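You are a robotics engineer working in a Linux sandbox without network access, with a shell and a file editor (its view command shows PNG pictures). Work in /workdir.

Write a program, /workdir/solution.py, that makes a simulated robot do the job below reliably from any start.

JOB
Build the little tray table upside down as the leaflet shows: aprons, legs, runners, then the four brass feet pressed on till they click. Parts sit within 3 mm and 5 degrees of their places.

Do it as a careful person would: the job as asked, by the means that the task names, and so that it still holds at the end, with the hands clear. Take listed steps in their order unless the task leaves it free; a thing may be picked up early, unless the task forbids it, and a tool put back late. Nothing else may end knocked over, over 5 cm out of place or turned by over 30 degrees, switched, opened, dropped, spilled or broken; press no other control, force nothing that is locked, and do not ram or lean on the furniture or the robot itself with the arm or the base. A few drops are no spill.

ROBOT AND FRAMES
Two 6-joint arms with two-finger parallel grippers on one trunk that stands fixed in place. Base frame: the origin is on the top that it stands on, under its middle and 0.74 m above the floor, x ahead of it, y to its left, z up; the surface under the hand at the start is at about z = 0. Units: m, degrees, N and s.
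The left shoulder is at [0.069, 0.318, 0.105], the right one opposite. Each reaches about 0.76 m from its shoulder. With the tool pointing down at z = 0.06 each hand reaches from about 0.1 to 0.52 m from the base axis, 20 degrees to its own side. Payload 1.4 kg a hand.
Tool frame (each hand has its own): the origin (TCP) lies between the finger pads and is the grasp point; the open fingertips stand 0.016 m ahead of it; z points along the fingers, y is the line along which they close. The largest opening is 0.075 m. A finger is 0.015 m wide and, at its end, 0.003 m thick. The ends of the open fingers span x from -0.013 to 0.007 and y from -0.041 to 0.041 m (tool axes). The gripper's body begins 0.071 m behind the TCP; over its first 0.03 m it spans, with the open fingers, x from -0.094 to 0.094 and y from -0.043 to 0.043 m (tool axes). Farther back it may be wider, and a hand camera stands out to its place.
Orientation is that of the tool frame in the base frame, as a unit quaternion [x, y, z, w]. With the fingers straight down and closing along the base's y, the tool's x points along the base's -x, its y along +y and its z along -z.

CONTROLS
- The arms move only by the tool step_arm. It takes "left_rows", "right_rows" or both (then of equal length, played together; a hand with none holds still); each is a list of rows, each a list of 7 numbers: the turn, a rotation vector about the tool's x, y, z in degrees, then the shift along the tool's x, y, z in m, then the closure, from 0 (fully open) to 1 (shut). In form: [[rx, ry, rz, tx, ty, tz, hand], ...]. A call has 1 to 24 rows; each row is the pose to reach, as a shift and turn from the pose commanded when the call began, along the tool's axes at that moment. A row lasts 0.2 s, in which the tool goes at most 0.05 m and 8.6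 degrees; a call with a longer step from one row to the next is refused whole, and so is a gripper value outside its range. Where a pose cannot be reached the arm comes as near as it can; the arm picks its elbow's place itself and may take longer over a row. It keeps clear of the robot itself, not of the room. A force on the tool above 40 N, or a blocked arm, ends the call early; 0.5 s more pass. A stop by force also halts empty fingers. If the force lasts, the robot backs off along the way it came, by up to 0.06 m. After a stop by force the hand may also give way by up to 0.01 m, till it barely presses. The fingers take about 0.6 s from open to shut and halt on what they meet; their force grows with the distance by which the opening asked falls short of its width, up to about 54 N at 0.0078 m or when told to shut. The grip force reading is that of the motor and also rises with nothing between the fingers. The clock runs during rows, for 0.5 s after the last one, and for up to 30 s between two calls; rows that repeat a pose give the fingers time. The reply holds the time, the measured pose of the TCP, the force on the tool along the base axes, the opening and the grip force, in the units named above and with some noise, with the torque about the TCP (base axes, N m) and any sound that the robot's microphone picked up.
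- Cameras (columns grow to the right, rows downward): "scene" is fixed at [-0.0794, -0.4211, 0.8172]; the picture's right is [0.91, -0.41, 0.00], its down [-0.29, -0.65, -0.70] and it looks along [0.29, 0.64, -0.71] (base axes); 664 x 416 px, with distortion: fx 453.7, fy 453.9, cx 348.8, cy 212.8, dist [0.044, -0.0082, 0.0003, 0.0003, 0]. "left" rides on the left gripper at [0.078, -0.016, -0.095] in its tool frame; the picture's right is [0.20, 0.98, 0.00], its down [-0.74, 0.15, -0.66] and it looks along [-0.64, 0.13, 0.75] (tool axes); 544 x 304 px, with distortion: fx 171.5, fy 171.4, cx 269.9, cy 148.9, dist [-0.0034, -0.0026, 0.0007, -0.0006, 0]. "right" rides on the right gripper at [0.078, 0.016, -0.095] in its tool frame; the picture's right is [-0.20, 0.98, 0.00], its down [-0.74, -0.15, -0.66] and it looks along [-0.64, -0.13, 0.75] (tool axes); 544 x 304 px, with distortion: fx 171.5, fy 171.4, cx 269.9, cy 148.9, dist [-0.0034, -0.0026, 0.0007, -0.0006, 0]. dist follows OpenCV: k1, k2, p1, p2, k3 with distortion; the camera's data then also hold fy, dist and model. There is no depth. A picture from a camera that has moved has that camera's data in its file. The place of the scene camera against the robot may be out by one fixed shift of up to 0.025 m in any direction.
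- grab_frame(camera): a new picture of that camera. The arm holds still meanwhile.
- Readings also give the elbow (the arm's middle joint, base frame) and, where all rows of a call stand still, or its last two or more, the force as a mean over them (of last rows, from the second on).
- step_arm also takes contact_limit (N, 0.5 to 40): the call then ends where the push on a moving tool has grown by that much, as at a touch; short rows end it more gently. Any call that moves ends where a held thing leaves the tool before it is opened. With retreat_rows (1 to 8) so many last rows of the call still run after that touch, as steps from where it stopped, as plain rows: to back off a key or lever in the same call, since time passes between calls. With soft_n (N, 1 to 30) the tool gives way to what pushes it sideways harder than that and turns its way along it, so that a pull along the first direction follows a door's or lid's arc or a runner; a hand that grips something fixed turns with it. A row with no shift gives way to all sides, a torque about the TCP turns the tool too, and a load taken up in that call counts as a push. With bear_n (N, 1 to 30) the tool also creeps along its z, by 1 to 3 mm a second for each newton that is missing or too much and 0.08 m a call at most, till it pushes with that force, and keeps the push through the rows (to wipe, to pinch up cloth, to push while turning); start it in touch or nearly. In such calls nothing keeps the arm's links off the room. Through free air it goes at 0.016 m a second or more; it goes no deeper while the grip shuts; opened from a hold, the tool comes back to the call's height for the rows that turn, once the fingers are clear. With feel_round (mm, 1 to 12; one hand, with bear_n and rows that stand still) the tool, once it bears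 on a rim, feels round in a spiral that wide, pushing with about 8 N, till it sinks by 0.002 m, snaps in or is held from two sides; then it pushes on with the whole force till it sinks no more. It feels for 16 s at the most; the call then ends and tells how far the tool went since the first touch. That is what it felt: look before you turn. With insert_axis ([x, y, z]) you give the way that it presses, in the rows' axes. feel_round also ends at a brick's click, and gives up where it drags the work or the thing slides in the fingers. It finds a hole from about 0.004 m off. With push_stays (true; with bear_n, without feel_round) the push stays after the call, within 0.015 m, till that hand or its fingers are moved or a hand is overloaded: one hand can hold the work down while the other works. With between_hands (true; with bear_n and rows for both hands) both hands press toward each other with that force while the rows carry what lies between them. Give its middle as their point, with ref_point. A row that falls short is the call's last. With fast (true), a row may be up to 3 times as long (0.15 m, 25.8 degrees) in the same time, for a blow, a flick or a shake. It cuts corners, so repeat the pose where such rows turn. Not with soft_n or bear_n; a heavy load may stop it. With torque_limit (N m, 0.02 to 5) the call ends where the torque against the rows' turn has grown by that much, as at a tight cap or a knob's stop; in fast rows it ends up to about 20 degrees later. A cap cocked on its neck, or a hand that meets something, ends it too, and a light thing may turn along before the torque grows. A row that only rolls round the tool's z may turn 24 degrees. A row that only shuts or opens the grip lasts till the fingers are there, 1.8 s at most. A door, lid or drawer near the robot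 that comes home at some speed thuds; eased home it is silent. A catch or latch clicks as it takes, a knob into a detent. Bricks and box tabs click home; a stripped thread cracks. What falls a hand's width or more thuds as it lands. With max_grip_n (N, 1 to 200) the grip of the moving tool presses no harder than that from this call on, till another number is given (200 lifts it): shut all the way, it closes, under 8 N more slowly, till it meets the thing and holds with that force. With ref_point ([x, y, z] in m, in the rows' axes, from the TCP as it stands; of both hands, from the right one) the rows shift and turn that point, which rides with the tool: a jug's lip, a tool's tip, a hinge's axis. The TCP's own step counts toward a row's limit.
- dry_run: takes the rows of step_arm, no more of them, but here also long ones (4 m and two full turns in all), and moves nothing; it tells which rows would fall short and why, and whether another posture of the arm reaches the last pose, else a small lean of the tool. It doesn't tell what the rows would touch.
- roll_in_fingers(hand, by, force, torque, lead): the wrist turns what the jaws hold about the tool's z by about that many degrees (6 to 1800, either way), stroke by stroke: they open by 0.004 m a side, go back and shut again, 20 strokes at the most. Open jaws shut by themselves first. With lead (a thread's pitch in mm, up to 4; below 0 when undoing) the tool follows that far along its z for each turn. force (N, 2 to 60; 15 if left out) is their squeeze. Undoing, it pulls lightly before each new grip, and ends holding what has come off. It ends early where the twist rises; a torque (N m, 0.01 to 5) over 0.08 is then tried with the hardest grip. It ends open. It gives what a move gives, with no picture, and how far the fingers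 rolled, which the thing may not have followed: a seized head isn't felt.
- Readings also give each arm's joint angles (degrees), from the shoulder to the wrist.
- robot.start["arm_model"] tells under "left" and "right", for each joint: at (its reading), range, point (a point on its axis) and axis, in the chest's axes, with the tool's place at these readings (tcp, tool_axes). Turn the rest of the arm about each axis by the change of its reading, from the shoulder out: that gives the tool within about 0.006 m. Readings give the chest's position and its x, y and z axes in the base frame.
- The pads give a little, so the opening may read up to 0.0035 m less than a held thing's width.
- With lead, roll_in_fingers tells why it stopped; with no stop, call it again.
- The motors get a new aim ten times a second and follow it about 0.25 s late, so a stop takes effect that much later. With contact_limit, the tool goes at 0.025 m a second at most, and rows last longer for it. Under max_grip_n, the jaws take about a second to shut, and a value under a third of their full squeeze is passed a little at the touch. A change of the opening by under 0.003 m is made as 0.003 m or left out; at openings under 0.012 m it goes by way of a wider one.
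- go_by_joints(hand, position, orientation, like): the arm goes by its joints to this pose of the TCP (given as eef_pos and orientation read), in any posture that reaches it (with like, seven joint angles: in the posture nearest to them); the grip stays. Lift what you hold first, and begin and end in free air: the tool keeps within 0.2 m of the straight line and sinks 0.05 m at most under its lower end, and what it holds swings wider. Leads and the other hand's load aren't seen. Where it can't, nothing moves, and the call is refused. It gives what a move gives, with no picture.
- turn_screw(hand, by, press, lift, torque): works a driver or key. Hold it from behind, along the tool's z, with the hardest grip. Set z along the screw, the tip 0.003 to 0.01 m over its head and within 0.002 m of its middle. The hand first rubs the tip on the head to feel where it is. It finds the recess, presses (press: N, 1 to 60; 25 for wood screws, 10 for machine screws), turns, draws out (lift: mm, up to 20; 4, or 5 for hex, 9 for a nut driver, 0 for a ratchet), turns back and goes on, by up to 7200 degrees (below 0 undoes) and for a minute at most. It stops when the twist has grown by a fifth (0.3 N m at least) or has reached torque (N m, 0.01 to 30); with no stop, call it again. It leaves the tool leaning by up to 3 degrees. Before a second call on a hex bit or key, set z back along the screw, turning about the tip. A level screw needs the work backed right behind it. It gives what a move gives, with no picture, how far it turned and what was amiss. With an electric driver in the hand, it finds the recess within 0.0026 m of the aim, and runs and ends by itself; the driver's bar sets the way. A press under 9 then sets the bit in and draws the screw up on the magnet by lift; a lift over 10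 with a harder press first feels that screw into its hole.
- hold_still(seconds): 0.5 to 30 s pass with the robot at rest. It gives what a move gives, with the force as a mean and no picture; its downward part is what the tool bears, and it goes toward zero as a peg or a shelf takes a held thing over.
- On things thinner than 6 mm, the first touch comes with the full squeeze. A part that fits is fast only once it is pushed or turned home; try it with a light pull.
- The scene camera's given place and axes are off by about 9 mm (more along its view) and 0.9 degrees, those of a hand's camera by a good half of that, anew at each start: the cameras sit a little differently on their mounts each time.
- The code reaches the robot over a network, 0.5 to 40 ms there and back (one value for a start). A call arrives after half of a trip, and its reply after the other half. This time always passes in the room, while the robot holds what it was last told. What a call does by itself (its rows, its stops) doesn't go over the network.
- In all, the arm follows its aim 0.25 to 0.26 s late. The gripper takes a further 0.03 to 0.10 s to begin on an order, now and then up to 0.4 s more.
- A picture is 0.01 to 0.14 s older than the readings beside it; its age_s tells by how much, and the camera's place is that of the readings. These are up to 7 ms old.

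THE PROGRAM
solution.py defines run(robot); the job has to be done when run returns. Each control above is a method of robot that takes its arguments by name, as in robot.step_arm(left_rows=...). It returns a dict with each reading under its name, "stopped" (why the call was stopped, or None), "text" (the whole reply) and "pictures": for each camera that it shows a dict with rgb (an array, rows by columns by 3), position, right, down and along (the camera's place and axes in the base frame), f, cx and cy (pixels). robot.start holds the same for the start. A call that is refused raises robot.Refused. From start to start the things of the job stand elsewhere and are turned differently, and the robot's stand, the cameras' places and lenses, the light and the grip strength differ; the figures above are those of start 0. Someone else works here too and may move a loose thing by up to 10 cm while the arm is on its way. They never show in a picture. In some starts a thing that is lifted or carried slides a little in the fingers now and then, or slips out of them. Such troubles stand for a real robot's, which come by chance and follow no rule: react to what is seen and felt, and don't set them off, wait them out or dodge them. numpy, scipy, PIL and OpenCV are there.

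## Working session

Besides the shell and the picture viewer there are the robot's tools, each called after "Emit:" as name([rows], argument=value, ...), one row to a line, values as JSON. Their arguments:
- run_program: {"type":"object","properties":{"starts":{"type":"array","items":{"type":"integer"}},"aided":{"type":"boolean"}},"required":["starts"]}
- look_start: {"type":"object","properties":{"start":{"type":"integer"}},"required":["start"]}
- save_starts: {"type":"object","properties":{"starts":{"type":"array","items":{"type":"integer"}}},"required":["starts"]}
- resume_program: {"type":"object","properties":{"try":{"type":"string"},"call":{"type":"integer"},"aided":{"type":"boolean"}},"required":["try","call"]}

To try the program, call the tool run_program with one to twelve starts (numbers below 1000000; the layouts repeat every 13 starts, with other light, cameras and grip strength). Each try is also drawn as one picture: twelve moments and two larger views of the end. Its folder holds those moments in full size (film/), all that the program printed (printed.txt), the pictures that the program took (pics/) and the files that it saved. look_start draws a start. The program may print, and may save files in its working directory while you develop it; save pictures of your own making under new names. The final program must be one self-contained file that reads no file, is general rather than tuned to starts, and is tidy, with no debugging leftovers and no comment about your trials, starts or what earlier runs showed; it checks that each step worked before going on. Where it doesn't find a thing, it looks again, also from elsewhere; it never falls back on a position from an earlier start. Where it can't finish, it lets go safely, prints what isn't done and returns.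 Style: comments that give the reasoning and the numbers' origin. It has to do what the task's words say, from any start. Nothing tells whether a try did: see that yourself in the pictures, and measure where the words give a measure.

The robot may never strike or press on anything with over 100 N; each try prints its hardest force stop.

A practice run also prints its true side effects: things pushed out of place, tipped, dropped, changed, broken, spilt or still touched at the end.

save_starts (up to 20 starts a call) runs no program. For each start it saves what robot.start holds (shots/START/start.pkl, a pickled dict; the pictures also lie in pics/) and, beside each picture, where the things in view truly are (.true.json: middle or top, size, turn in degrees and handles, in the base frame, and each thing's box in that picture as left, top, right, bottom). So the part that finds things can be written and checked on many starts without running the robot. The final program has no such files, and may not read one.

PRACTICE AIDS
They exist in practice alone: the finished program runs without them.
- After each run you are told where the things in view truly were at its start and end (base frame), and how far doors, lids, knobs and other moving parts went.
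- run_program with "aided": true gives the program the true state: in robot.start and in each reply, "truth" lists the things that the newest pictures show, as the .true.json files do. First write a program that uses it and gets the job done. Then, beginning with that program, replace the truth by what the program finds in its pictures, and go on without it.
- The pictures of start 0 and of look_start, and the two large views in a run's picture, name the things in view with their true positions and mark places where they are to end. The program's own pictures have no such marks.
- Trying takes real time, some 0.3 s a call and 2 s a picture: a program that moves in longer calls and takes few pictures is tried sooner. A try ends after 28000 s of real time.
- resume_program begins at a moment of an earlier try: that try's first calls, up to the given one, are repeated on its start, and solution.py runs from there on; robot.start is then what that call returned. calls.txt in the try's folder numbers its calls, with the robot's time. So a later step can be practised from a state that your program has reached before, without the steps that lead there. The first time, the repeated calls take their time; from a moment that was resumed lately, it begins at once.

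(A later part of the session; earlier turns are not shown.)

Emit:
run_program(starts=[26,27,28,29,30,31,32,33,34,36,37,38], aided=true)

```text
start 26: the program ran to its end; ended at 1077 s after 612 calls; force stops 0; side effects: none; picture: runs/015_start26/film.png
truly, at the start (base frame, m): tray table top middle [0.295, 0.228, 0.009], turned -95.0 degrees; long apron middle [0.36, -0.065, 0.021], turned -90.0 degrees; short apron middle [0.458, -0.07, 0.016], turned 81.0 degrees; foot runner middle [0.208, 0.591, 0.019], turned 93.0 degrees; long apron middle [0.405, -0.065, 0.021], turned -90.0 degrees; short apron middle [0.315, -0.065, 0.021], turned -90.0 degrees; foot runner middle [0.214, -0.099, 0.019], turned 106.0 degrees; forked leg middle [0.375, 0.65, 0.064], turned -90.0 degrees; forked leg middle [0.375, 0.58, 0.064], turned -90.0 degrees; forked leg middle [0.375, 0.51, 0.064], turned -90.0 degrees; forked leg middle [0.375, 0.44, 0.064], turned -90.0 degrees; brass foot middle [0.258, 0.63, 0.012], turned -22.0 degrees; brass foot middle [0.325, 0.559, 0.012], turned 100.0 degrees; brass foot middle [0.202, 0.42, 0.012], turned 34.0 degrees; brass foot middle [0.32, 0.44, 0.012], turned -120.0 degrees; patchwork cloth middle [0.329, -0.333, 0.024], its own corners [[0.332, -0.345, 0.006], [0.3, -0.449, 0.006], [0.359, -0.296, 0.031], [0.298, -0.28, 0.014]], 15% lying open
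truly, at the end (base frame, m): tray table top middle [0.295, 0.228, 0.009], turned -95.0 degrees; long apron middle [0.36, 0.223, 0.027], turned -95.0 degrees; short apron middle [0.303, 0.336, 0.027], turned -5.0 degrees; foot runner middle [0.288, 0.146, 0.113], turned -4.0 degrees; long apron middle [0.229, 0.233, 0.027], turned 86.0 degrees; short apron middle [0.286, 0.12, 0.027], turned -5.0 degrees; foot runner middle [0.301, 0.309, 0.113], turned 175.0 degrees; forked leg middle [0.353, 0.141, 0.07], turned 84.0 degrees; forked leg middle [0.235, 0.315, 0.07], turned -95.0 degrees; forked leg middle [0.222, 0.151, 0.07], turned -95.0 degrees; forked leg middle [0.366, 0.304, 0.07], turned -95.0 degrees; brass foot middle [0.366, 0.304, 0.126], turned -117.0 degrees; brass foot middle [0.235, 0.315, 0.126], turned 81.0 degrees; brass foot middle [0.353, 0.141, 0.126], turned 91.0 degrees; brass foot middle [0.222, 0.151, 0.126], turned -155.0 degrees; leg tray middle [0.31, 0.545, 0.012], turned -90.0 degrees
Setback: a long apron isn't seated
The table is built.
clock 1077.1 cpu 139

start 27: the program ran to its end; ended at 2565 s after 1363 calls; force stops 0; side effects: none; picture: runs/015_start27/film.png
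truly, at the start (base frame, m): tray table top middle [0.297, 0.127, 0.009], turned -95.0 degrees; long apron middle [0.367, -0.171, 0.021], turned -93.0 degrees; short apron middle [0.277, -0.166, 0.021], turned -93.0 degrees; foot runner middle [0.268, 0.491, 0.011], turned -89.0 degrees; long apron middle [0.412, -0.174, 0.021], turned -93.0 degrees; short apron middle [0.322, -0.168, 0.021], turned -93.0 degrees; foot runner middle [0.196, -0.12, 0.019], turned 81.0 degrees; forked leg middle [0.375, 0.55, 0.064], turned -90.0 degrees; forked leg middle [0.375, 0.48, 0.064], turned -90.0 degrees; forked leg middle [0.375, 0.41, 0.064], turned -90.0 degrees; forked leg middle [0.375, 0.34, 0.064], turned -90.0 degrees; brass foot middle [0.301, 0.608, 0.007], turned 86.0 degrees; brass foot middle [0.165, 0.39, 0.007], turned -131.0 degrees; brass foot middle [0.34, 0.448, 0.012], turned -93.0 degrees; brass foot middle [0.452, 0.425, 0.007], turned -15.0 degrees; patchwork cloth middle [0.329, -0.433, 0.024], its own corners [[0.332, -0.445, 0.006], [0.3, -0.549, 0.006], [0.359, -0.396, 0.031], [0.298, -0.38, 0.014]], 15% lying open
truly, at the end (base frame, m): tray table top middle [0.297, 0.127, 0.009], turned -95.0 degrees; long apron middle [0.362, 0.122, 0.027], turned -95.0 degrees; short apron middle [0.305, 0.235, 0.027], turned -5.0 degrees; foot runner middle [0.29, 0.046, 0.113], turned 175.0 degrees; long apron middle [0.231, 0.132, 0.027], turned -95.0 degrees; short apron middle [0.287, 0.02, 0.027], turned 175.0 degrees; foot runner middle [0.304, 0.209, 0.113], turned 175.0 degrees; forked leg middle [0.356, 0.041, 0.07], turned 85.0 degrees; forked leg middle [0.225, 0.051, 0.07], turned 85.0 degrees; forked leg middle [0.238, 0.215, 0.07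], turned -95.0 degrees; forked leg middle [0.369, 0.203, 0.07], turned 85.0 degrees; brass foot middle [0.37, 0.284, 0.007], turned -163.0 degrees; brass foot middle [0.369, 0.203, 0.126], turned -16.0 degrees; brass foot middle [0.225, 0.051, 0.126], turned 7.0 degrees; brass foot middle [0.238, 0.215, 0.126], turned -64.0 degrees; flat bamboo basket middle [0.305, -0.445, 0.018], turned -90.0 degrees
Setback: the left arm stopped short (stopped in row 19 (left hand): the held thing left the tool; the commanded pose is now the measured one)
Setback: a foot won't go in
Setback: the left arm stopped short (stopped in row 16 (left hand): the held thing left the tool; the commanded pose is now the measured one)
Setback: a foot isn't where it was
Setback: something is in the fingers' way at a foot
Setback: the fingers missed a foot
Setback: something is in the fingers' way at a foot
Setback: the fingers missed a foot
Setback: the fingers missed a foot
Setback: something is in the fingers' way at a foot
Setback: something is in the fingers' way at a foot
Setback: the fingers missed a foot
Not fitted: 1 x foot
clock 2565.3 cpu 272

start 28: the program ran to its end; ended at 1899 s after 965 calls; force stops 0; side effects: none; picture: runs/015_start28/film.png
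truly, at the start (base frame, m): tray table top middle [0.315, -0.204, 0.009], turned -12.0 degrees; long apron middle [0.36, -0.465, 0.021], turned -90.0 degrees; short apron middle [0.27, -0.465, 0.021], turned -90.0 degrees; foot runner middle [0.163, 0.016, 0.017], turned 54.0 degrees; long apron middle [0.405, -0.465, 0.021], turned -90.0 degrees; short apron middle [0.475, -0.461, 0.016], turned -89.0 degrees; foot runner middle [0.163, -0.474, 0.017], turned 157.0 degrees; forked leg middle [0.367, 0.251, 0.064], turned -90.0 degrees; forked leg middle [0.367, 0.181, 0.064], turned -90.0 degrees; forked leg middle [0.368, 0.111, 0.064], turned -90.0 degrees; forked leg middle [0.368, 0.041, 0.064], turned -90.0 degrees; brass foot middle [0.404, 0.245, 0.012], turned 163.0 degrees; brass foot middle [0.328, 0.093, 0.012], turned -5.0 degrees; brass foot middle [0.313, 0.19, 0.012], turned -62.0 degrees; brass foot middle [0.464, 0.066, 0.007], turned 39.0 degrees; apron tray middle [0.31, -0.465, 0.008], turned -90.0 degrees
truly, at the end (base frame, m): tray table top middle [0.315, -0.204, 0.009], turned -13.0 degrees; long apron middle [0.329, -0.139, 0.027], turned -13.0 degrees; foot runner middle [0.331, -0.209, 0.048], turned 74.0 degrees; long apron middle [0.301, -0.268, 0.027], turned -12.0 degrees; short apron middle [0.21, -0.181, 0.027], turned -102.0 degrees; foot runner middle [0.394, -0.221, 0.113], turned 77.0 degrees; forked leg middle [0.302, -0.134, 0.047], turned -9.0 degrees; forked leg middle [0.269, -0.262, 0.047], turned 164.0 degrees; forked leg middle [0.38, -0.286, 0.07], turned 168.0 degrees; forked leg middle [0.41, -0.157, 0.07], turned 167.0 degrees; brass foot middle [0.146, -0.044, 0.007], turned 71.0 degrees; brass foot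 middle [0.38, -0.286, 0.126], turned 71.0 degrees; brass foot middle [0.41, -0.157, 0.126], turned -60.0 degrees; brass foot middle [0.464, 0.066, 0.007], turned 39.0 degrees; apron tray middle [0.31, -0.465, 0.008], turned -90.0 degrees; flat bamboo basket middle [0.305, -0.745, 0.018], turned -90.0 degrees
Setback: a foot isn't where it was
Setback: a foot won't go in
Setback: no runner is in sight
Setback: no leg is in sight
Setback: no leg is in sight
Setback: no leg is in sight
Setback: no leg is in sight
Not fitted: 1 x leg, 1 x runner, 2 x foot
clock 1874.7 cpu 286

start 29: the program ran to its end; ended at 986 s after 558 calls; force stops 0; side effects: none; picture: runs/015_start29/film.png
truly, at the start (base frame, m): tray table top middle [0.289, 0.239, 0.009], turned -88.0 degrees; long apron middle [0.341, -0.046, 0.021], turned -87.0 degrees; short apron middle [0.27, -0.065, 0.021], turned -90.0 degrees; foot runner middle [0.176, 0.455, 0.019], turned -27.0 degrees; long apron middle [0.45, -0.009, 0.016], turned -86.0 degrees; short apron middle [0.315, -0.065, 0.021], turned -90.0 degrees; foot runner middle [0.22, -0.065, 0.019], turned -90.0 degrees; forked leg middle [0.375, 0.65, 0.064], turned -90.0 degrees; forked leg middle [0.375, 0.58, 0.064], turned -90.0 degrees; forked leg middle [0.375, 0.51, 0.064], turned -90.0 degrees; forked leg middle [0.375, 0.44, 0.064], turned -90.0 degrees; brass foot middle [0.24, 0.707, 0.007], turned -87.0 degrees; brass foot middle [0.332, 0.563, 0.012], turned 179.0 degrees; brass foot middle [0.306, 0.473, 0.012], turned 19.0 degrees; patchwork cloth middle [0.329, -0.333, 0.024], its own corners [[0.332, -0.345, 0.006], [0.3, -0.449, 0.006], [0.359, -0.296, 0.031], [0.298, -0.28, 0.014]],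 15% lying open; flat bamboo basket middle [0.305, -0.345, 0.018], turned -90.0 degrees
truly, at the end (base frame, m): tray table top middle [0.289, 0.239, 0.009], turned -88.0 degrees; long apron middle [0.355, 0.241, 0.027], turned -89.0 degrees; short apron middle [0.292, 0.131, 0.027], turned 2.0 degrees; foot runner middle [0.287, 0.32, 0.113], turned -178.0 degrees; long apron middle [0.223, 0.237, 0.027], turned -88.0 degrees; short apron middle [0.286, 0.347, 0.027], turned 2.0 degrees; foot runner middle [0.292, 0.156, 0.113], turned 2.0 degrees; forked leg middle [0.226, 0.155, 0.07], turned 92.0 degrees; forked leg middle [0.221, 0.319, 0.07], turned 91.0 degrees; forked leg middle [0.353, 0.322, 0.07], turned 92.0 degrees; forked leg middle [0.358, 0.159, 0.07], turned 91.0 degrees; brass foot middle [0.353, 0.322, 0.126], turned -171.0 degrees; brass foot middle [0.358, 0.159, 0.126], turned -165.0 degrees; brass foot middle [0.221, 0.319, 0.126], turned 97.0 degrees; brass foot middle [0.226, 0.155, 0.126], turned 20.0 degrees; leg tray middle [0.31, 0.545, 0.012], turned -90.0 degrees
Setback: a foot isn't where it was
The table is built.
clock 985.8 cpu 114

start 30: the program ran to its end; ended at 2480 s after 1264 calls; force stops 0; side effects: none; picture: runs/015_start30/film.png
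truly, at the start (base frame, m): tray table top middle [0.276, -0.179, 0.009], turned -157.0 degrees; long apron middle [0.36, -0.465, 0.021], turned -90.0 degrees; short apron middle [0.27, -0.465, 0.021], turned -90.0 degrees; foot runner middle [0.218, 0.079, 0.019], turned -105.0 degrees; long apron middle [0.405, -0.465, 0.021], turned -90.0 degrees; short apron middle [0.456, -0.373, 0.016], turned 90.0 degrees; foot runner middle [0.196, -0.493, 0.019], turned -120.0 degrees; forked leg middle [0.382, 0.252, 0.064], turned -91.0 degrees; forked leg middle [0.381, 0.182, 0.064], turned -91.0 degrees; forked leg middle [0.38, 0.112, 0.064], turned -91.0 degrees; forked leg middle [0.38, 0.042, 0.064], turned -91.0 degrees; brass foot middle [0.456, 0.295, 0.007], turned -76.0 degrees; brass foot middle [0.31, 0.155, 0.012], turned -157.0 degrees; brass foot middle [0.329, 0.086, 0.012], turned -148.0 degrees; brass foot middle [0.277, 0.114, 0.012], turned 24.0 degrees; leg tray middle [0.316, 0.147, 0.012], turned -91.0 degrees
truly, at the end (base frame, m): tray table top middle [0.278, -0.182, 0.009], turned -164.0 degrees; long apron middle [0.26, -0.117, 0.027], turned 16.0 degrees; short apron middle [0.382, -0.152, 0.027], turned -74.0 degrees; foot runner middle [0.198, -0.192, 0.12], turned -72.0 degrees; long apron middle [0.296, -0.244, 0.027], turned 16.0 degrees; short apron middle [0.175, -0.212, 0.027], turned 106.0 degrees; foot runner middle [0.376, -0.133, 0.126], turned 103.0 degrees; forked leg middle [0.218, -0.262, 0.071], turned -165.0 degrees; forked leg middle [0.18, -0.134, 0.07], turned 16.0 degrees; forked leg middle [0.38, -0.206, 0.1], turned -164.0 degrees; forked leg middle [0.352, -0.082, 0.071], turned -167.0 degrees; brass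 foot middle [0.456, 0.295, 0.007], turned -76.0 degrees; brass foot middle [0.133, -0.041, 0.007], turned 26.0 degrees; brass foot middle [0.178, -0.127, 0.126], turned -115.0 degrees; brass foot middle [0.364, -0.068, 0.124], turned 142.0 degrees; apron tray middle [0.31, -0.465, 0.008], turned -90.0 degrees
Setback: the right arm stopped short (stopped in row 5 (right hand): the held thing left the tool; the commanded pose is now the measured one)
Setback: a leg won't go in
Setback: a foot isn't where it was
Setback: a foot won't go in
Setback: no leg is in sight
Setback: no leg is in sight
Setback: no leg is in sight
Setback: no leg is in sight
Setback: no leg is in sight
Not fitted: 1 x leg, 1 x runner, 2 x foot
clock 2456.2 cpu 391

start 31: the program ran to its end; ended at 1509 s after 777 calls; force stops 0; side effects: none; picture: runs/015_start31/film.png
truly, at the start (base frame, m): tray table top middle [0.295, 0.13, 0.009], turned -90.0 degrees; long apron middle [0.36, -0.165, 0.021], turned -90.0 degrees; short apron middle [0.27, -0.165, 0.021], turned -90.0 degrees; foot runner middle [0.222, 0.423, 0.017], turned 3.0 degrees; long apron middle [0.405, -0.165, 0.021], turned -90.0 degrees; short apron middle [0.315, -0.165, 0.021], turned -90.0 degrees; foot runner middle [0.171, -0.036, 0.018], turned 170.0 degrees; forked leg middle [0.375, 0.55, 0.064], turned -90.0 degrees; forked leg middle [0.375, 0.48, 0.064], turned -90.0 degrees; forked leg middle [0.375, 0.41, 0.064], turned -90.0 degrees; forked leg middle [0.375, 0.34, 0.064], turned -90.0 degrees; brass foot middle [0.45, 0.531, 0.007], turned -78.0 degrees; brass foot middle [0.474, 0.447, 0.007], turned 92.0 degrees; brass foot middle [0.28, 0.363, 0.012], turned 137.0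 degrees; brass foot middle [0.469, 0.374, 0.007], turned -176.0 degrees; patchwork cloth middle [0.329, -0.433, 0.024], its own corners [[0.332, -0.445, 0.006], [0.3, -0.549, 0.006], [0.359, -0.396, 0.031], [0.298, -0.38, 0.014]], 15% lying open
truly, at the end (base frame, m): tray table top middle [0.295, 0.13, 0.009], turned -90.0 degrees; long apron middle [0.361, 0.13, 0.027], turned -90.0 degrees; short apron middle [0.295, 0.238, 0.027], turned 0.0 degrees; foot runner middle [0.294, 0.212, 0.113], turned 0.0 degrees; long apron middle [0.229, 0.13, 0.027], turned -90.0 degrees; short apron middle [0.295, 0.022, 0.027], turned 180.0 degrees; foot runner middle [0.173, -0.028, 0.014], turned 176.0 degrees; forked leg middle [0.361, 0.048, 0.07], turned 90.0 degrees; forked leg middle [0.229, 0.212, 0.07], turned 90.0 degrees; forked leg middle [0.229, 0.048, 0.07], turned -91.0 degrees; forked leg middle [0.361, 0.212, 0.07], turned 90.0 degrees; brass foot middle [0.45, 0.531, 0.007], turned -78.0 degrees; brass foot middle [0.474, 0.447, 0.007], turned 92.0 degrees; brass foot middle [0.28, 0.363, 0.012], turned 137.0 degrees; brass foot middle [0.469, 0.374, 0.007], turned -176.0 degrees; flat bamboo basket middle [0.305, -0.445, 0.018], turned -90.0 degrees
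Setback: the right arm stopped short (stopped in row 5 (right hand): the held thing left the tool; the commanded pose is now the measured one)
Setback: no runner can be brought to its place
Setback: no runner can be brought to its place
Setback: no runner can be brought to its place
Setback: no runner can be brought to its place
Setback: no runner can be brought to its place
Setback: no runner can be brought to its place
Not fitted: 1 x runner, 4 x foot
clock 1492.4 cpu 228

start 32: the program ran to its end; ended at 1506 s after 804 calls; force stops 0; side effects: none; picture: runs/015_start32/film.png
truly, at the start (base frame, m): tray table top middle [0.26, -0.239, 0.009], turned -179.0 degrees; long apron middle [0.313, -0.526, 0.021], turned -88.0 degrees; short apron middle [0.223, -0.53, 0.021], turned -88.0 degrees; foot runner middle [0.212, 0.095, 0.016], turned 64.0 degrees; long apron middle [0.358, -0.524, 0.021], turned -88.0 degrees; short apron middle [0.268, -0.528, 0.021], turned -88.0 degrees; foot runner middle [0.143, -0.517, 0.019], turned -68.0 degrees; forked leg middle [0.325, 0.2, 0.064], turned -90.0 degrees; forked leg middle [0.325, 0.13, 0.064], turned -90.0 degrees; forked leg middle [0.325, 0.06, 0.064], turned -90.0 degrees; forked leg middle [0.325, -0.01, 0.064], turned -90.0 degrees; brass foot middle [0.119, 0.126, 0.007], turned 20.0 degrees; brass foot middle [0.376, -0.017, 0.012], turned 50.0 degrees; brass foot middle [0.384, -0.098, 0.007], turned -165.0 degrees; tray table leaflet middle [0.554, -0.196, 0.133], turned -91.0 degrees; leg tray middle [0.26, 0.095, 0.012], turned -90.0 degrees
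truly, at the end (base frame, m): tray table top middle [0.26, -0.239, 0.009], turned -179.0 degrees; long apron middle [0.258, -0.173, 0.027], turned 0.0 degrees; short apron middle [0.152, -0.24, 0.027], turned 91.0 degrees; foot runner middle [0.342, -0.239, 0.113], turned 91.0 degrees; long apron middle [0.26, -0.305, 0.027], turned 1.0 degrees; short apron middle [0.368, -0.238, 0.027], turned 91.0 degrees; foot runner middle [0.177, -0.24, 0.113], turned 90.0 degrees; forked leg middle [0.178, -0.306, 0.07], turned 0.0 degrees; forked leg middle [0.177, -0.173, 0.07], turned -179.0 degrees; forked leg middle [0.342, -0.305, 0.07], turned -179.0 degrees; forked leg middle [0.34, -0.172, 0.07], turned -179.0 degrees; brass foot middle [0.275, 0.215, 0.012], turned -69.0 degrees; brass foot middle [0.119, 0.126, 0.007], turned 20.0 degrees; brass foot middle [0.384, -0.098, 0.007], turned -165.0 degrees; apron tray middle [0.263, -0.528, 0.008], turned -88.0 degrees; patchwork cloth middle [0.279, -0.783, 0.024], its own corners [[0.282, -0.795, 0.006], [0.25, -0.899, 0.006], [0.309, -0.746, 0.031], [0.248, -0.73, 0.014]], 15% lying open
Setback: something is in the fingers' way at a foot
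Setback: the fingers missed a foot
Setback: something is in the fingers' way at a foot
Setback: something is in the fingers' way at a foot
Setback: something is in the fingers' way at a foot
Setback: something is in the fingers' way at a foot
Not fitted: 4 x foot
clock 1506.3 cpu 186

start 33: the program ran to its end; ended at 1296 s after 612 calls; force stops 0; side effects: none; picture: runs/015_start33/film.png
truly, at the start (base frame, m): tray table top middle [0.294, 0.121, 0.009], turned -88.0 degrees; long apron middle [0.36, -0.165, 0.021], turned -90.0 degrees; short apron middle [0.452, -0.008, 0.016], turned -80.0 degrees; foot runner middle [0.208, 0.488, 0.019], turned -113.0 degrees; long apron middle [0.405, -0.165, 0.021], turned -90.0 degrees; short apron middle [0.315, -0.165, 0.021], turned -90.0 degrees; foot runner middle [0.182, -0.212, 0.019], turned -101.0 degrees; forked leg middle [0.365, 0.559, 0.064], turned -88.0 degrees; forked leg middle [0.367, 0.489, 0.064], turned -88.0 degrees; forked leg middle [0.37, 0.419, 0.064], turned -88.0 degrees; forked leg middle [0.373, 0.349, 0.064], turned -88.0 degrees; brass foot middle [0.452, 0.535, 0.007], turned 173.0 degrees; brass foot middle [0.439, 0.264, 0.007], turned 120.0 degrees; brass foot middle [0.475, 0.439, 0.007], turned 70.0 degrees; brass foot middle [0.318, 0.451, 0.012], turned 118.0 degrees; patchwork cloth middle [0.329, -0.433, 0.024], its own corners [[0.332, -0.445, 0.006], [0.3, -0.549, 0.006], [0.359, -0.396, 0.031], [0.298, -0.38, 0.014]], 15% lying open
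truly, at the end (base frame, m): tray table top middle [0.294, 0.121, 0.009], turned -88.0 degrees; long apron middle [0.36, 0.124, 0.027], turned -88.0 degrees; short apron middle [0.455, -0.007, 0.004], turned -80.0 degrees; foot runner middle [0.208, 0.488, 0.019], turned -113.0 degrees; long apron middle [0.228, 0.119, 0.027], turned -88.0 degrees; short apron middle [0.299, 0.014, 0.027], turned -178.0 degrees; foot runner middle [0.182, -0.212, 0.019], turned -101.0 degrees; forked leg middle [0.365, 0.559, 0.064], turned -88.0 degrees; forked leg middle [0.367, 0.489, 0.064], turned -88.0 degrees; forked leg middle [0.37, 0.419, 0.064], turned -88.0 degrees; forked leg middle [0.373, 0.349, 0.064], turned -88.0 degrees; brass foot middle [0.452, 0.535, 0.007], turned 173.0 degrees; brass foot middle [0.439, 0.264, 0.007], turned 120.0 degrees; brass foot middle [0.475, 0.439, 0.007], turned 70.0 degrees; brass foot middle [0.318, 0.451, 0.012], turned 118.0 degrees; flat bamboo basket middle [0.305, -0.445, 0.018], turned -90.0 degrees
Setback: the right arm stopped short (stopped in row 6 (right hand): the held thing left the tool; the commanded pose is now the measured one)
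Setback: the fingers missed a short apron
Setback: no short apron is in sight
Setback: no short apron is in sight
Setback: no short apron is in sight
Setback: no short apron is in sight
Setback: no short apron is in sight
Not fitted: 1 x short apron, 4 x leg, 2 x runner, 4 x foot
clock 1266.4 cpu 301

start 34: the program did not end by itself; ended at 645 s after 373 calls; force stops 0; side effects: none; picture: runs/015_start34/film.png
truly, at the start (base frame, m): tray table top middle [0.296, 0.25, 0.009], turned -88.0 degrees; long apron middle [0.36, -0.065, 0.021], turned -90.0 degrees; short apron middle [0.293, -0.068, 0.021], turned 90.0 degrees; foot runner middle [0.327, 0.592, 0.011], turned 92.0 degrees; long apron middle [0.405, -0.065, 0.021], turned -90.0 degrees; short apron middle [0.315, -0.065, 0.021], turned -90.0 degrees; foot runner middle [0.173, -0.123, 0.018], turned -49.0 degrees; forked leg middle [0.376, 0.655, 0.064], turned -92.0 degrees; forked leg middle [0.373, 0.585, 0.064], turned -92.0 degrees; forked leg middle [0.371, 0.515, 0.064], turned -92.0 degrees; forked leg middle [0.368, 0.445, 0.064], turned -92.0 degrees; brass foot middle [0.262, 0.649, 0.012], turned -119.0 degrees; brass foot middle [0.41, 0.465, 0.012], turned 25.0 degrees; brass foot middle [0.321, 0.445, 0.012], turned 7.0 degrees; brass foot middle [0.226, 0.444, 0.012], turned -133.0 degrees; patchwork cloth middle [0.329, -0.333, 0.024], its own corners [[0.332, -0.345, 0.006], [0.3, -0.449, 0.006], [0.359, -0.296, 0.031], [0.298, -0.28, 0.014]], 15% lying open
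truly, at the end (base frame, m): tray table top middle [0.296, 0.25, 0.009], turned -88.0 degrees; long apron middle [0.362, 0.252, 0.027], turned -88.0 degrees; short apron middle [0.301, 0.142, 0.027], turned -178.0 degrees; foot runner middle [0.35, 0.536, 0.011], turned 92.0 degrees; long apron middle [0.23, 0.248, 0.027], turned -88.0 degrees; foot runner middle [0.293, 0.332, 0.113], turned 2.0 degrees; forked leg middle [0.227, 0.328, 0.07], turned 92.0 degrees; forked leg middle [0.366, 0.171, 0.07], turned 92.0 degrees; forked leg middle [0.233, 0.165, 0.07], turned -88.0 degrees; forked leg middle [0.358, 0.335, 0.07], turned 92.0 degrees; brass foot middle [0.262, 0.649, 0.012], turned -119.0 degrees; brass foot middle [0.41, 0.465, 0.012], turned 25.0 degrees; brass foot middle [0.321, 0.445, 0.012], turned 7.0 degrees; brass foot middle [0.226, 0.444, 0.012], turned -133.0 degrees; leg tray middle [0.307, 0.552, 0.012], turned -92.0 degrees; flat bamboo basket middle [0.305, -0.345, 0.018], turned -90.0 degrees
Setback: a runner isn't where it was

start 36: the program did not end by itself; ended at 788 s after 446 calls; force stops 0; side effects: none; picture: runs/015_start36/film.png
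truly, at the start (base frame, m): tray table top middle [0.294, 0.119, 0.009], turned -89.0 degrees; long apron middle [0.367, -0.162, 0.021], turned -90.0 degrees; short apron middle [0.298, -0.208, 0.021], turned -88.0 degrees; foot runner middle [0.249, 0.456, 0.016], turned -25.0 degrees; long apron middle [0.412, -0.162, 0.021], turned -90.0 degrees; short apron middle [0.322, -0.162, 0.021], turned -90.0 degrees; foot runner middle [0.2, -0.129, 0.019], turned -121.0 degrees; forked leg middle [0.375, 0.55, 0.064], turned -90.0 degrees; forked leg middle [0.375, 0.48, 0.064], turned -90.0 degrees; forked leg middle [0.375, 0.41, 0.064], turned -90.0 degrees; forked leg middle [0.375, 0.34, 0.064], turned -90.0 degrees; brass foot middle [0.452, 0.6, 0.007], turned 65.0 degrees; brass foot middle [0.376, 0.29, 0.007], turned -97.0 degrees; brass foot middle [0.172, 0.29, 0.007], turned 60.0 degrees; patchwork cloth middle [0.329, -0.433, 0.024], its own corners [[0.332, -0.445, 0.006], [0.3, -0.549, 0.006], [0.359, -0.396, 0.031], [0.298, -0.38, 0.014]], 15% lying open; apron tray middle [0.317, -0.162, 0.008], turned -90.0 degrees
truly, at the end (base frame, m): tray table top middle [0.294, 0.119, 0.009], turned -89.0 degrees; long apron middle [0.227, 0.119, 0.027], turned -89.0 degrees; short apron middle [0.292, 0.227, 0.027], turned 1.0 degrees; foot runner middle [0.293, 0.202, 0.113], turned 1.0 degrees; long apron middle [0.359, 0.12, 0.027], turned -89.0 degrees; short apron middle [0.295, 0.012, 0.027], turned -179.0 degrees; foot runner middle [0.294, 0.037, 0.113], turned 1.0 degrees; forked leg middle [0.36, 0.038, 0.07], turned 91.0 degrees; forked leg middle [0.228, 0.037, 0.07], turned 90.0 degrees; forked leg middle [0.226, 0.201, 0.07], turned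 -89.0 degrees; forked leg middle [0.358, 0.202, 0.07], turned 91.0 degrees; brass foot middle [0.452, 0.6, 0.007], turned 65.0 degrees; brass foot middle [0.226, 0.201, 0.126], turned -77.0 degrees; brass foot middle [0.376, 0.29, 0.007], turned -97.0 degrees; brass foot middle [0.172, 0.29, 0.007], turned 60.0 degrees; flat bamboo basket middle [0.305, -0.445, 0.018], turned -90.0 degrees
Setback: something is in the fingers' way at a foot

start 37: the program ran to its end; ended at 1507 s after 819 calls; force stops 0; side effects: none; picture: runs/015_start37/film.png
truly, at the start (base frame, m): tray table top middle [0.295, 0.23, 0.009], turned -90.0 degrees; long apron middle [0.365, -0.048, 0.021], turned -86.0 degrees; short apron middle [0.276, -0.054, 0.021], turned -86.0 degrees; foot runner middle [0.162, 0.478, 0.017], turned 19.0 degrees; long apron middle [0.41, -0.045, 0.021], turned -86.0 degrees; short apron middle [0.321, -0.051, 0.021], turned -86.0 degrees; foot runner middle [0.166, -0.016, 0.016], turned 55.0 degrees; forked leg middle [0.375, 0.65, 0.064], turned -90.0 degrees; forked leg middle [0.375, 0.58, 0.064], turned -90.0 degrees; forked leg middle [0.375, 0.51, 0.064], turned -90.0 degrees; forked leg middle [0.375, 0.44, 0.064], turned -90.0 degrees; brass foot middle [0.271, 0.67, 0.012], turned 62.0 degrees; brass foot middle [0.429, 0.355, 0.007], turned 91.0 degrees; brass foot middle [0.261, 0.386, 0.007], turned 42.0 degrees; brass foot middle [0.291, 0.538, 0.012], turned -160.0 degrees; patchwork cloth middle [0.329, -0.333, 0.024], its own corners [[0.332, -0.345, 0.006], [0.3, -0.449, 0.006], [0.359, -0.296, 0.031], [0.298, -0.28, 0.014]], 15% lying open
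truly, at the end (base frame, m): tray table top middle [0.295, 0.23, 0.009], turned -90.0 degrees; long apron middle [0.361, 0.23, 0.027], turned -90.0 degrees; short apron middle [0.295, 0.122, 0.027], turned 0.0 degrees; foot runner middle [0.295, 0.148, 0.113], turned 0.0 degrees; long apron middle [0.229, 0.23, 0.027], turned -90.0 degrees; short apron middle [0.295, 0.338, 0.027], turned 0.0 degrees; foot runner middle [0.296, 0.312, 0.113], turned 180.0 degrees; forked leg middle [0.229, 0.311, 0.07], turned -90.0 degrees; forked leg middle [0.361, 0.148, 0.07], turned 90.0 degrees; forked leg middle [0.229, 0.148, 0.07], turned -90.0 degrees; forked leg middle [0.361, 0.312, 0.07], turned -91.0 degrees; brass foot middle [0.361, 0.312, 0.126], turned -28.0 degrees; brass foot middle [0.361, 0.148, 0.126], turned 120.0 degrees; brass foot middle [0.261, 0.386, 0.007], turned 42.0 degrees; brass foot middle [0.23, 0.148, 0.126], turned -55.0 degrees; leg tray middle [0.31, 0.545, 0.012], turned -90.0 degrees
Setback: something is in the fingers' way at a foot
Setback: something is in the fingers' way at a foot
Setback: something is in the fingers' way at a foot
Setback: something is in the fingers' way at a foot
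Setback: no leg is in sight
Setback: no leg is in sight
Not fitted: 1 x leg, 1 x foot
clock 1485.6 cpu 198

start 38: the program did not end by itself; ended at 351 s after 188 calls; force stops 0; side effects: soban short1 is still touched; picture: runs/015_start38/film.png
truly, at the start (base frame, m): tray table top middle [0.295, 0.23, 0.009], turned -90.0 degrees; long apron middle [0.361, -0.074, 0.021], turned -87.0 degrees; short apron middle [0.271, -0.079, 0.021], turned -87.0 degrees; foot runner middle [0.202, 0.423, 0.019], turned 161.0 degrees; long apron middle [0.406, -0.072, 0.021], turned -87.0 degrees; short apron middle [0.316, -0.077, 0.021], turned -87.0 degrees; foot runner middle [0.175, -0.007, 0.019], turned 135.0 degrees; forked leg middle [0.375, 0.65, 0.064], turned -90.0 degrees; forked leg middle [0.375, 0.58, 0.064], turned -90.0 degrees; forked leg middle [0.375, 0.51, 0.064], turned -90.0 degrees; forked leg middle [0.375, 0.44, 0.064], turned -90.0 degrees; brass foot middle [0.173, 0.707, 0.007], turned -51.0 degrees; brass foot middle [0.462, 0.537, 0.007], turned -81.0 degrees; brass foot middle [0.2, 0.536, 0.012], turned -158.0 degrees; brass foot middle [0.331, 0.529, 0.012], turned -19.0 degrees; patchwork cloth middle [0.329, -0.333, 0.024], its own corners [[0.332, -0.345, 0.006], [0.3, -0.449, 0.006], [0.359, -0.296, 0.031], [0.298, -0.28, 0.014]], 15% lying open
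truly, at the end (base frame, m): tray table top middle [0.295, 0.23, 0.009], turned -90.0 degrees; long apron middle [0.361, 0.23, 0.027], turned -90.0 degrees; short apron middle [0.295, 0.122, 0.027], turned 0.0 degrees; foot runner middle [0.202, 0.423, 0.019], turned 161.0 degrees; long apron middle [0.229, 0.231, 0.027], turned -90.0 degrees; short apron middle [0.295, 0.338, 0.028], turned 0.0 degrees; foot runner middle [0.175, -0.007, 0.019], turned 135.0 degrees; forked leg middle [0.375, 0.65, 0.064], turned -90.0 degrees; forked leg middle [0.375, 0.58, 0.064], turned -90.0 degrees; forked leg middle [0.375, 0.51, 0.064], turned -90.0 degrees; forked leg middle [0.375, 0.44, 0.064], turned -90.0 degrees; brass foot middle [0.462, 0.537, 0.007], turned -81.0 degrees; brass foot middle [0.2, 0.536, 0.012], turned -158.0 degrees; brass foot middle [0.331, 0.529, 0.012], turned -19.0 degrees; leg tray middle [0.31, 0.545, 0.012], turned -90.0 degrees; tray table leaflet middle [0.58, 0.291, 0.133], turned -88.0 degrees
```

```bash
cd /workdir; ls -la --time-style=full-iso runs/015_start34 runs/015_start38 runs/015_start26| grep -v "^total" | cut -c20-; tail -3 runs/015_start34/calls.txt runs/015_start36/calls.txt runs/015_start38/calls.txt | cut -c1-250; tail -n 5 runs/015_start34/log.txt runs/015_start36/log.txt runs/015_start38/log.txt | cut -c1-200; cat runs/015_start34/printed.txt; df -h /workdir /tmp; du -sh runs
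```

```text
 agent    4096 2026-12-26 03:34:27.058877791 +0000 .
 agent    4096 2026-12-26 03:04:12.858959265 +0000 ..
 agent   13189 1970-01-01 00:00:00.000000000 +0000 calls.txt
 agent    4096 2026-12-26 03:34:26.562877814 +0000 film
 agent 1773461 1970-01-01 00:00:00.000000000 +0000 film.png
 agent  355101 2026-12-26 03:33:28.066880441 +0000 fits.pkl
 agent 2118468 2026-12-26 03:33:28.062880441 +0000 inputs.pkl
 agent 2389884 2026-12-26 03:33:47.526879567 +0000 log.pkl
 agent   42125 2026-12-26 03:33:38.106879990 +0000 log.txt
 agent   20480 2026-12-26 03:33:47.487703964 +0000 pics
 agent      76 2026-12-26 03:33:47.526879567 +0000 printed.txt
 agent   99501 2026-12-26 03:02:16.482175129 +0000 solution.py


 agent    4096 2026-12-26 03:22:17.466910556 +0000 .
 agent    4096 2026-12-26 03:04:12.858959265 +0000 ..
 agent    7949 1970-01-01 00:00:00.000000000 +0000 calls.txt
 agent    4096 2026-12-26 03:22:17.406910559 +0000 film
 agent 1590836 1970-01-01 00:00:00.000000000 +0000 film.png
 agent  211113 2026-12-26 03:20:32.026915292 +0000 fits.pkl
 agent 1081565 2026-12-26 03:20:32.026915292 +0000 inputs.pkl
 agent 1464519 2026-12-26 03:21:39.410912265 +0000 log.pkl
 agent   21424 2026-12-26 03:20:32.042915291 +0000 log.txt
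 agent   12288 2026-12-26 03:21:37.567583950 +0000 pics
 agent      37 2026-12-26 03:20:32.042915291 +0000 printed.txt
 agent   99501 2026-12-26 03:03:12.101458752 +0000 solution.py


 agent    4096 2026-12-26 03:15:25.654929050 +0000 .
 agent    4096 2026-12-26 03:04:12.858959265 +0000 ..
 agent    3920 1970-01-01 00:00:00.000000000 +0000 calls.txt
 agent    4096 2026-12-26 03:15:24.378929108 +0000 film
 agent 1684112 1970-01-01 00:00:00.000000000 +0000 film.png
 agent   88663 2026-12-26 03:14:40.530931077 +0000 fits.pkl
 agent  461243 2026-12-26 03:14:40.530931077 +0000 inputs.pkl
 agent  755339 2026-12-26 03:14:40.486931079 +0000 log.pkl
 agent    9693 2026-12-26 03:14:40.530931077 +0000 log.txt
 agent    4096 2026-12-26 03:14:40.477360405 +0000 pics
 agent       0 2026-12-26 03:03:19.724867843 +0000 printed.txt
 agent   99501 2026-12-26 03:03:19.366138603 +0000 solution.py
==> runs/015_start34/log.txt <==
 329  585.6 check runner 161 0.75 True 0.83 3542.0
      pic 123 left w36.1
        fit runner  188 q0.00 s0.0  BAD [-0.  0. -0. -0. -0. -0.]
 332  591.4 check runner 188 0.0 False 0.11 5142.0
 332  591.4 SETBACK a runner isn't where it was

==> runs/015_start36/log.txt <==
 403  726.5 check foot 41 0.69 True 0.48 539.0
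      pic 149 left w29.7
        fit foot  41 q0.56 s0.8   [-0.   0.  -0.1  0.5 -0.5 -0.2]
 405  730.6 at part [-0.36  2.56  5.46]
 405  730.6 SETBACK something is in the fingers' way at a foot

==> runs/015_start38/log.txt <==
 185  345.2 seen 0 [-0.08 -0.07 -0.05 -0.1   0.04 10.27]
 186  348.8 lowered [-0.13  0.34 -0.17 -0.13  0.26  3.02]
 187  351.1 lowered [-0.12  0.69  0.06 -0.72  0.19 -1.14]
      pic 70 left w7.3
        fit top  49 q0.87 s1.2   [ 0.  -0.  -0.1 -0.3  0.3 -0.1]
Setback: a runner isn't where it was
Filesystem      Size  Used Avail Use% Mounted on
/dev/vda        252G  3.4G   78G   5% /
/dev/vda        252G  3.4G   78G   5% /
1.9G	runstail: option used in invalid context -- 3
```

```bash
cd /workdir; cat > dev/L <<'EOF'
#!/bin/bash
# L run [from to] : the log without fits
grep -v "^        fit\|^      pic\| slide " /workdir/runs/$1/log.txt | awk -v a=${2:-0} -v b=${3:-99999} '$1>=a && $1<=b' | cut -c1-${W:-150}
EOF
cat > dev/LL <<'EOF'
#!/bin/bash
awk -v a=${2:-0} -v b=${3:-99999} '/^ *[0-9]+ +[0-9]/{n=$1} n>=a && n<=b' /workdir/runs/$1/log.txt | cut -c1-${W:-150}
EOF
chmod +x dev/L dev/LL; for s in 26 27 28 29 30 31 32 33 34 36 37 38; do echo == $s; grep "SETBACK\|SLID\|left the tool" runs/015_start$s/log.txt | grep -v "no .* is in sight\|can be brought\|!!" | cut -c1-110 | head -20; done
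```

```text
== 26
 139  267.4 SETBACK a long apron isn't seated
 521  927.7 SLID [ 0.   -2.    0.    0.13  0.    1.49]
== 27
 401  734.9 SETBACK the left arm stopped short (stopped in row 19 (left hand): the held thing left the tool; t
 530  977.1 SLID [0.   0.   0.   0.17 0.   0.99]
 530  977.1 SETBACK a foot won't go in
 577 1059.3 SETBACK the left arm stopped short (stopped in row 16 (left hand): the held thing left the tool; t
 654 1208.6 SETBACK a foot isn't where it was
 759 1408.9 SETBACK something is in the fingers' way at a foot
 842 1567.4 SETBACK the fingers missed a foot
 949 1774.7 SETBACK something is in the fingers' way at a foot
1032 1931.9 SETBACK the fingers missed a foot
1117 2098.7 SETBACK the fingers missed a foot
1197 2248.0 SETBACK something is in the fingers' way at a foot
1277 2402.2 SETBACK something is in the fingers' way at a foot
1360 2559.8 SETBACK the fingers missed a foot
== 28
 393  717.9 SETBACK a foot isn't where it was
 538  989.4 SLID [ 0.    0.    0.    3.76  0.   10.34]
 603 1119.9 SETBACK a foot won't go in
== 29
 407  719.9 SLID [ 0.   -3.    0.    0.26  0.    1.48]
 425  750.6 SETBACK a foot isn't where it was
== 30
  94  197.4 SETBACK the right arm stopped short (stopped in row 5 (right hand): the held thing left the tool; 
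 303  565.0 SLID [ 0.   -2.    0.   -0.97  0.   -0.26]
 367  679.1 SETBACK a leg won't go in
 705 1338.0 SETBACK a foot isn't where it was
 835 1584.6 SLID [ 0.   -2.    0.   -0.86  0.    2.35]
 891 1692.5 SLID [ 0.   -1.    0.   -1.88  0.    4.64]
 901 1709.4 SETBACK a foot won't go in
== 31
 120  241.0 SETBACK the right arm stopped short (stopped in row 5 (right hand): the held thing left the tool; 
== 32
 385  676.9 SETBACK something is in the fingers' way at a foot
 471  842.3 SETBACK the fingers missed a foot
 551 1007.1 SETBACK something is in the fingers' way at a foot
 633 1160.3 SETBACK something is in the fingers' way at a foot
 715 1327.1 SETBACK something is in the fingers' way at a foot
 800 1497.5 SETBACK something is in the fingers' way at a foot
== 33
  94  202.8 SETBACK the right arm stopped short (stopped in row 6 (right hand): the held thing left the tool; 
 232  462.0 SLID [ 0.   -1.    0.   -0.18  0.    1.99]
 261  516.0 SETBACK the fingers missed a short apron
== 34
 332  591.4 SETBACK a runner isn't where it was
== 36
 200  382.8 SLID [0.   2.   0.   2.   0.   3.46]
 405  730.6 SETBACK something is in the fingers' way at a foot
== 37
 396  695.2 SLID [0.   0.   0.   0.08 0.   1.  ]
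 439  766.5 SETBACK something is in the fingers' way at a foot
 518  911.7 SETBACK something is in the fingers' way at a foot
 598 1065.0 SETBACK something is in the fingers' way at a foot
 677 1207.7 SETBACK something is in the fingers' way at a foot
== 38
```

```bash
cd /workdir; dmesg 2>/dev/null | tail -5; cat /sys/fs/cgroup/memory.events 2>/dev/null; free -m; dev/L 015_start27 380 450 | grep -v "found"; dev/L 015_start27 470 580 | grep -v found | head -90
```

```text
               total        used        free      shared  buff/cache   available
Mem:            3984         336        3516          13         360        3648
Swap:              0           0           0
 380  700.0 lowered [-0.51  0.38 -0.14 -0.03 -1.79  0.39]
 381  700.0 down [-0.51  0.39 -0.11 -0.43 -0.92  0.66] 0.81
 382  701.8 press 10 [ 0.35 -0.15 -0.2   1.12  1.01 -1.34] [-0.7, 0.8, 9.9] False
 383  703.3 press 14 [ 0.57 -0.5  -0.18  1.29  0.85 -1.74] [-0.4, 0.3, 13.9] False
 384  704.9  !! step_arm snap None
 384  704.9 press 18 [ 0.87 -0.95  0.1   1.98  1.53 -3.24] [-1.7, 1.7, 16.1] True
 387  708.3 MOVE foot left  [298.87 607.77  -0.1 ] [ 82.  66. 119.] True 2.71 [ -3.93  -3.93 -89.94  -0.    -1.39 -18.96]
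 391  717.2 check foot 43 0.72 True 0.47 534.0
 394  723.1 check foot 44 0.78 True 0.48 674.0
 396  727.2 at part [0.15 0.19 1.12]
 400  730.4 MOVE foot left held [299.03 607.34  35.76] [ 82.  66. 119.] True 0.66 [ -4.08  -4.09 -90.04  -0.09  -1.21 -20.09]
 401  734.9  !! step_arm thud stopped in row 19 (left hand): the held thing left the tool; the commanded pose is now the measured one
 401  734.9 SETBACK the left arm stopped short (stopped in row 19 (left hand): the held thing left the tool; the commanded pose is now the measured on
 472  864.3 stock cpu 18 [('to', 'N'), ('ru', 'T'), ('ru', 'T'), ('lo', 'T'), ('lo', 'T'), ('sh', 'T'), ('sh', 'T'), ('fo', 'T'), ('le', 'T'), ('le', 
 472  864.3 MOVE foot left  [349.28 556.97   5.63] [ 82. -66. 119.] True 2.51 [  3.93  -9.48  44.88   1.96   1.96 -19.3 ]
 475  877.5 check foot 44 0.89 True 0.58 480.0
 478  883.4 check foot 44 0.81 True 0.53 739.0
 480  887.7 at part [-2.4   1.03  2.75]
 482  891.3 at part [-2.53  0.64  1.62]
 486  894.6 MOVE foot left held [351.17 555.83  40.71] [ 82.  66. 119.] True 0.67 [  3.71  -9.07  44.5    3.53   3.57 -20.53]
 488  898.9 peg [-0.3652  0.3869]
 490  903.0 peg [-0.3686  0.3894]
 490  903.0 seen 0 [ 0.06  0.14  0.04 -0.43  0.14 11.89]
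 491  906.6 lowered [-0.84 -0.4  -0.02  0.15 -0.38  9.1 ]
 492  906.6 down [-0.72 -0.33  0.02  0.31 -0.08  9.45] 9.61
 494  910.2 peg [-0.3689  0.3895]
 494  910.2 seen 1 [ 0.19 -0.06 -0.02  0.11  0.21 12.06]
 495  913.7 lowered [-0.71 -0.07  0.07 -0.39 -0.6   9.28]
 496  913.7 down [-0.64 -0.1   0.13 -0.33 -0.66  9.61] 9.73
 498  917.5 peg [-0.3676  0.3884]
 498  917.5 seen 2 [-0.   -0.02 -0.04 -0.28  0.14 11.91]
 499  920.9 lowered [-0.47 -0.29  0.15 -0.15  0.57  9.35]
 500  920.9 down [-0.38 -0.29  4.1  -0.15 -0.4   9.64] 9.75
 502  924.9 peg [-0.3655  0.3835]
 502  924.9 seen 3 [ 0.03 -0.02 -0.16 -0.43 -0.41 11.81]
 503  928.4 lowered [-0.55 -0.4   0.12  0.51 -0.61  9.49]
 504  928.4 down [-0.53 -0.38 -3.83  1.35  0.46  9.64] 9.78
 506  932.2 peg [0.4065 0.2431]
 506  932.2 seen 4 [ 0.04  0.08 -0.15 -1.16 -0.32 11.42]
 508  935.8 peg [0.4298 0.2336]
 508  935.8 seen 4 [-0.05  0.1  -0.03  0.44 -0.15 11.66]
 509  939.3 lowered [-0.94 -0.49  0.3  -0.42 -0.31  9.45]
 510  939.3 down [-0.83 -0.4   0.43 -1.66 -0.49  9.45] 9.64
 512  943.1 peg [0.4363 0.232 ]
 512  943.1 seen 5 [ 0.11 -0.05 -0.05 -0.43  0.59 11.49]
 513  946.5 lowered [-0.59 -0.63 -0.03  1.58 -0.73  9.52]
 514  946.5 down [-0.54 -0.52  3.81  2.89 -1.34  9.7 ] 9.87
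 516  950.5 peg [0.4311 0.2263]
 516  950.5 seen 6 [ 0.01 -0.09 -0.12 -0.08 -0.16 12.01]
 517  954.0 lowered [-0.88 -0.45 -0.01  0.51 -0.81  9.3 ]
 518  954.0 down [-0.83 -0.41 -3.88 -0.19  1.35  9.53] 9.73
 520  958.2 peg [0.4263 0.2259]
 520  958.2 seen 7 [ 0.07 -0.06  0.02  0.24  0.28 11.63]
 521  961.6 lowered [-0.78 -0.58  0.15  0.65 -1.23  9.48]
 522  961.6 down [-0.7  -0.59  7.98  0.29 -2.79  9.78] 9.98
 524  966.2 peg [0.4368 0.2229]
 524  966.2 seen 8 [ 0.04 -0.17  0.09  0.03  0.29 11.62]
 525  969.7 lowered [-0.62 -0.4  -0.16  0.25 -0.71  9.47]
 526  969.7 down [-0.57 -0.34 -7.82  2.12 -0.07  9.88] 10.03
 528  973.7 peg [0.4342 0.2213]
 528  973.7 seen 9 [-0.01  0.02  0.1  -0.   -0.2  11.95]
 529  977.1 lowered [-0.71 -0.41  0.28 -0.21 -0.37  9.58]
 530  977.1 SLID [0.   0.   0.   0.17 0.   0.99]
 530  977.1 down [-0.56 -0.4   0.41 -2.15  0.9   8.5 ] 8.65
 530  977.1 SETBACK a foot won't go in
 577 1059.3  !! step_arm thud stopped in row 16 (left hand): the held thing left the tool; the commanded pose is now the measured one
 577 1059.3 stock cpu 7 [('to', 'N'), ('ru', 'T'), ('ru', 'T'), ('lo', 'T'), ('lo', 'T'), ('sh', 'T'), ('sh', 'T'), ('fo', 'T'), ('le', 'T'), ('le', '
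 577 1059.3 SETBACK the left arm stopped short (stopped in row 16 (left hand): the held thing left the tool; the commanded pose is now the measured on
```

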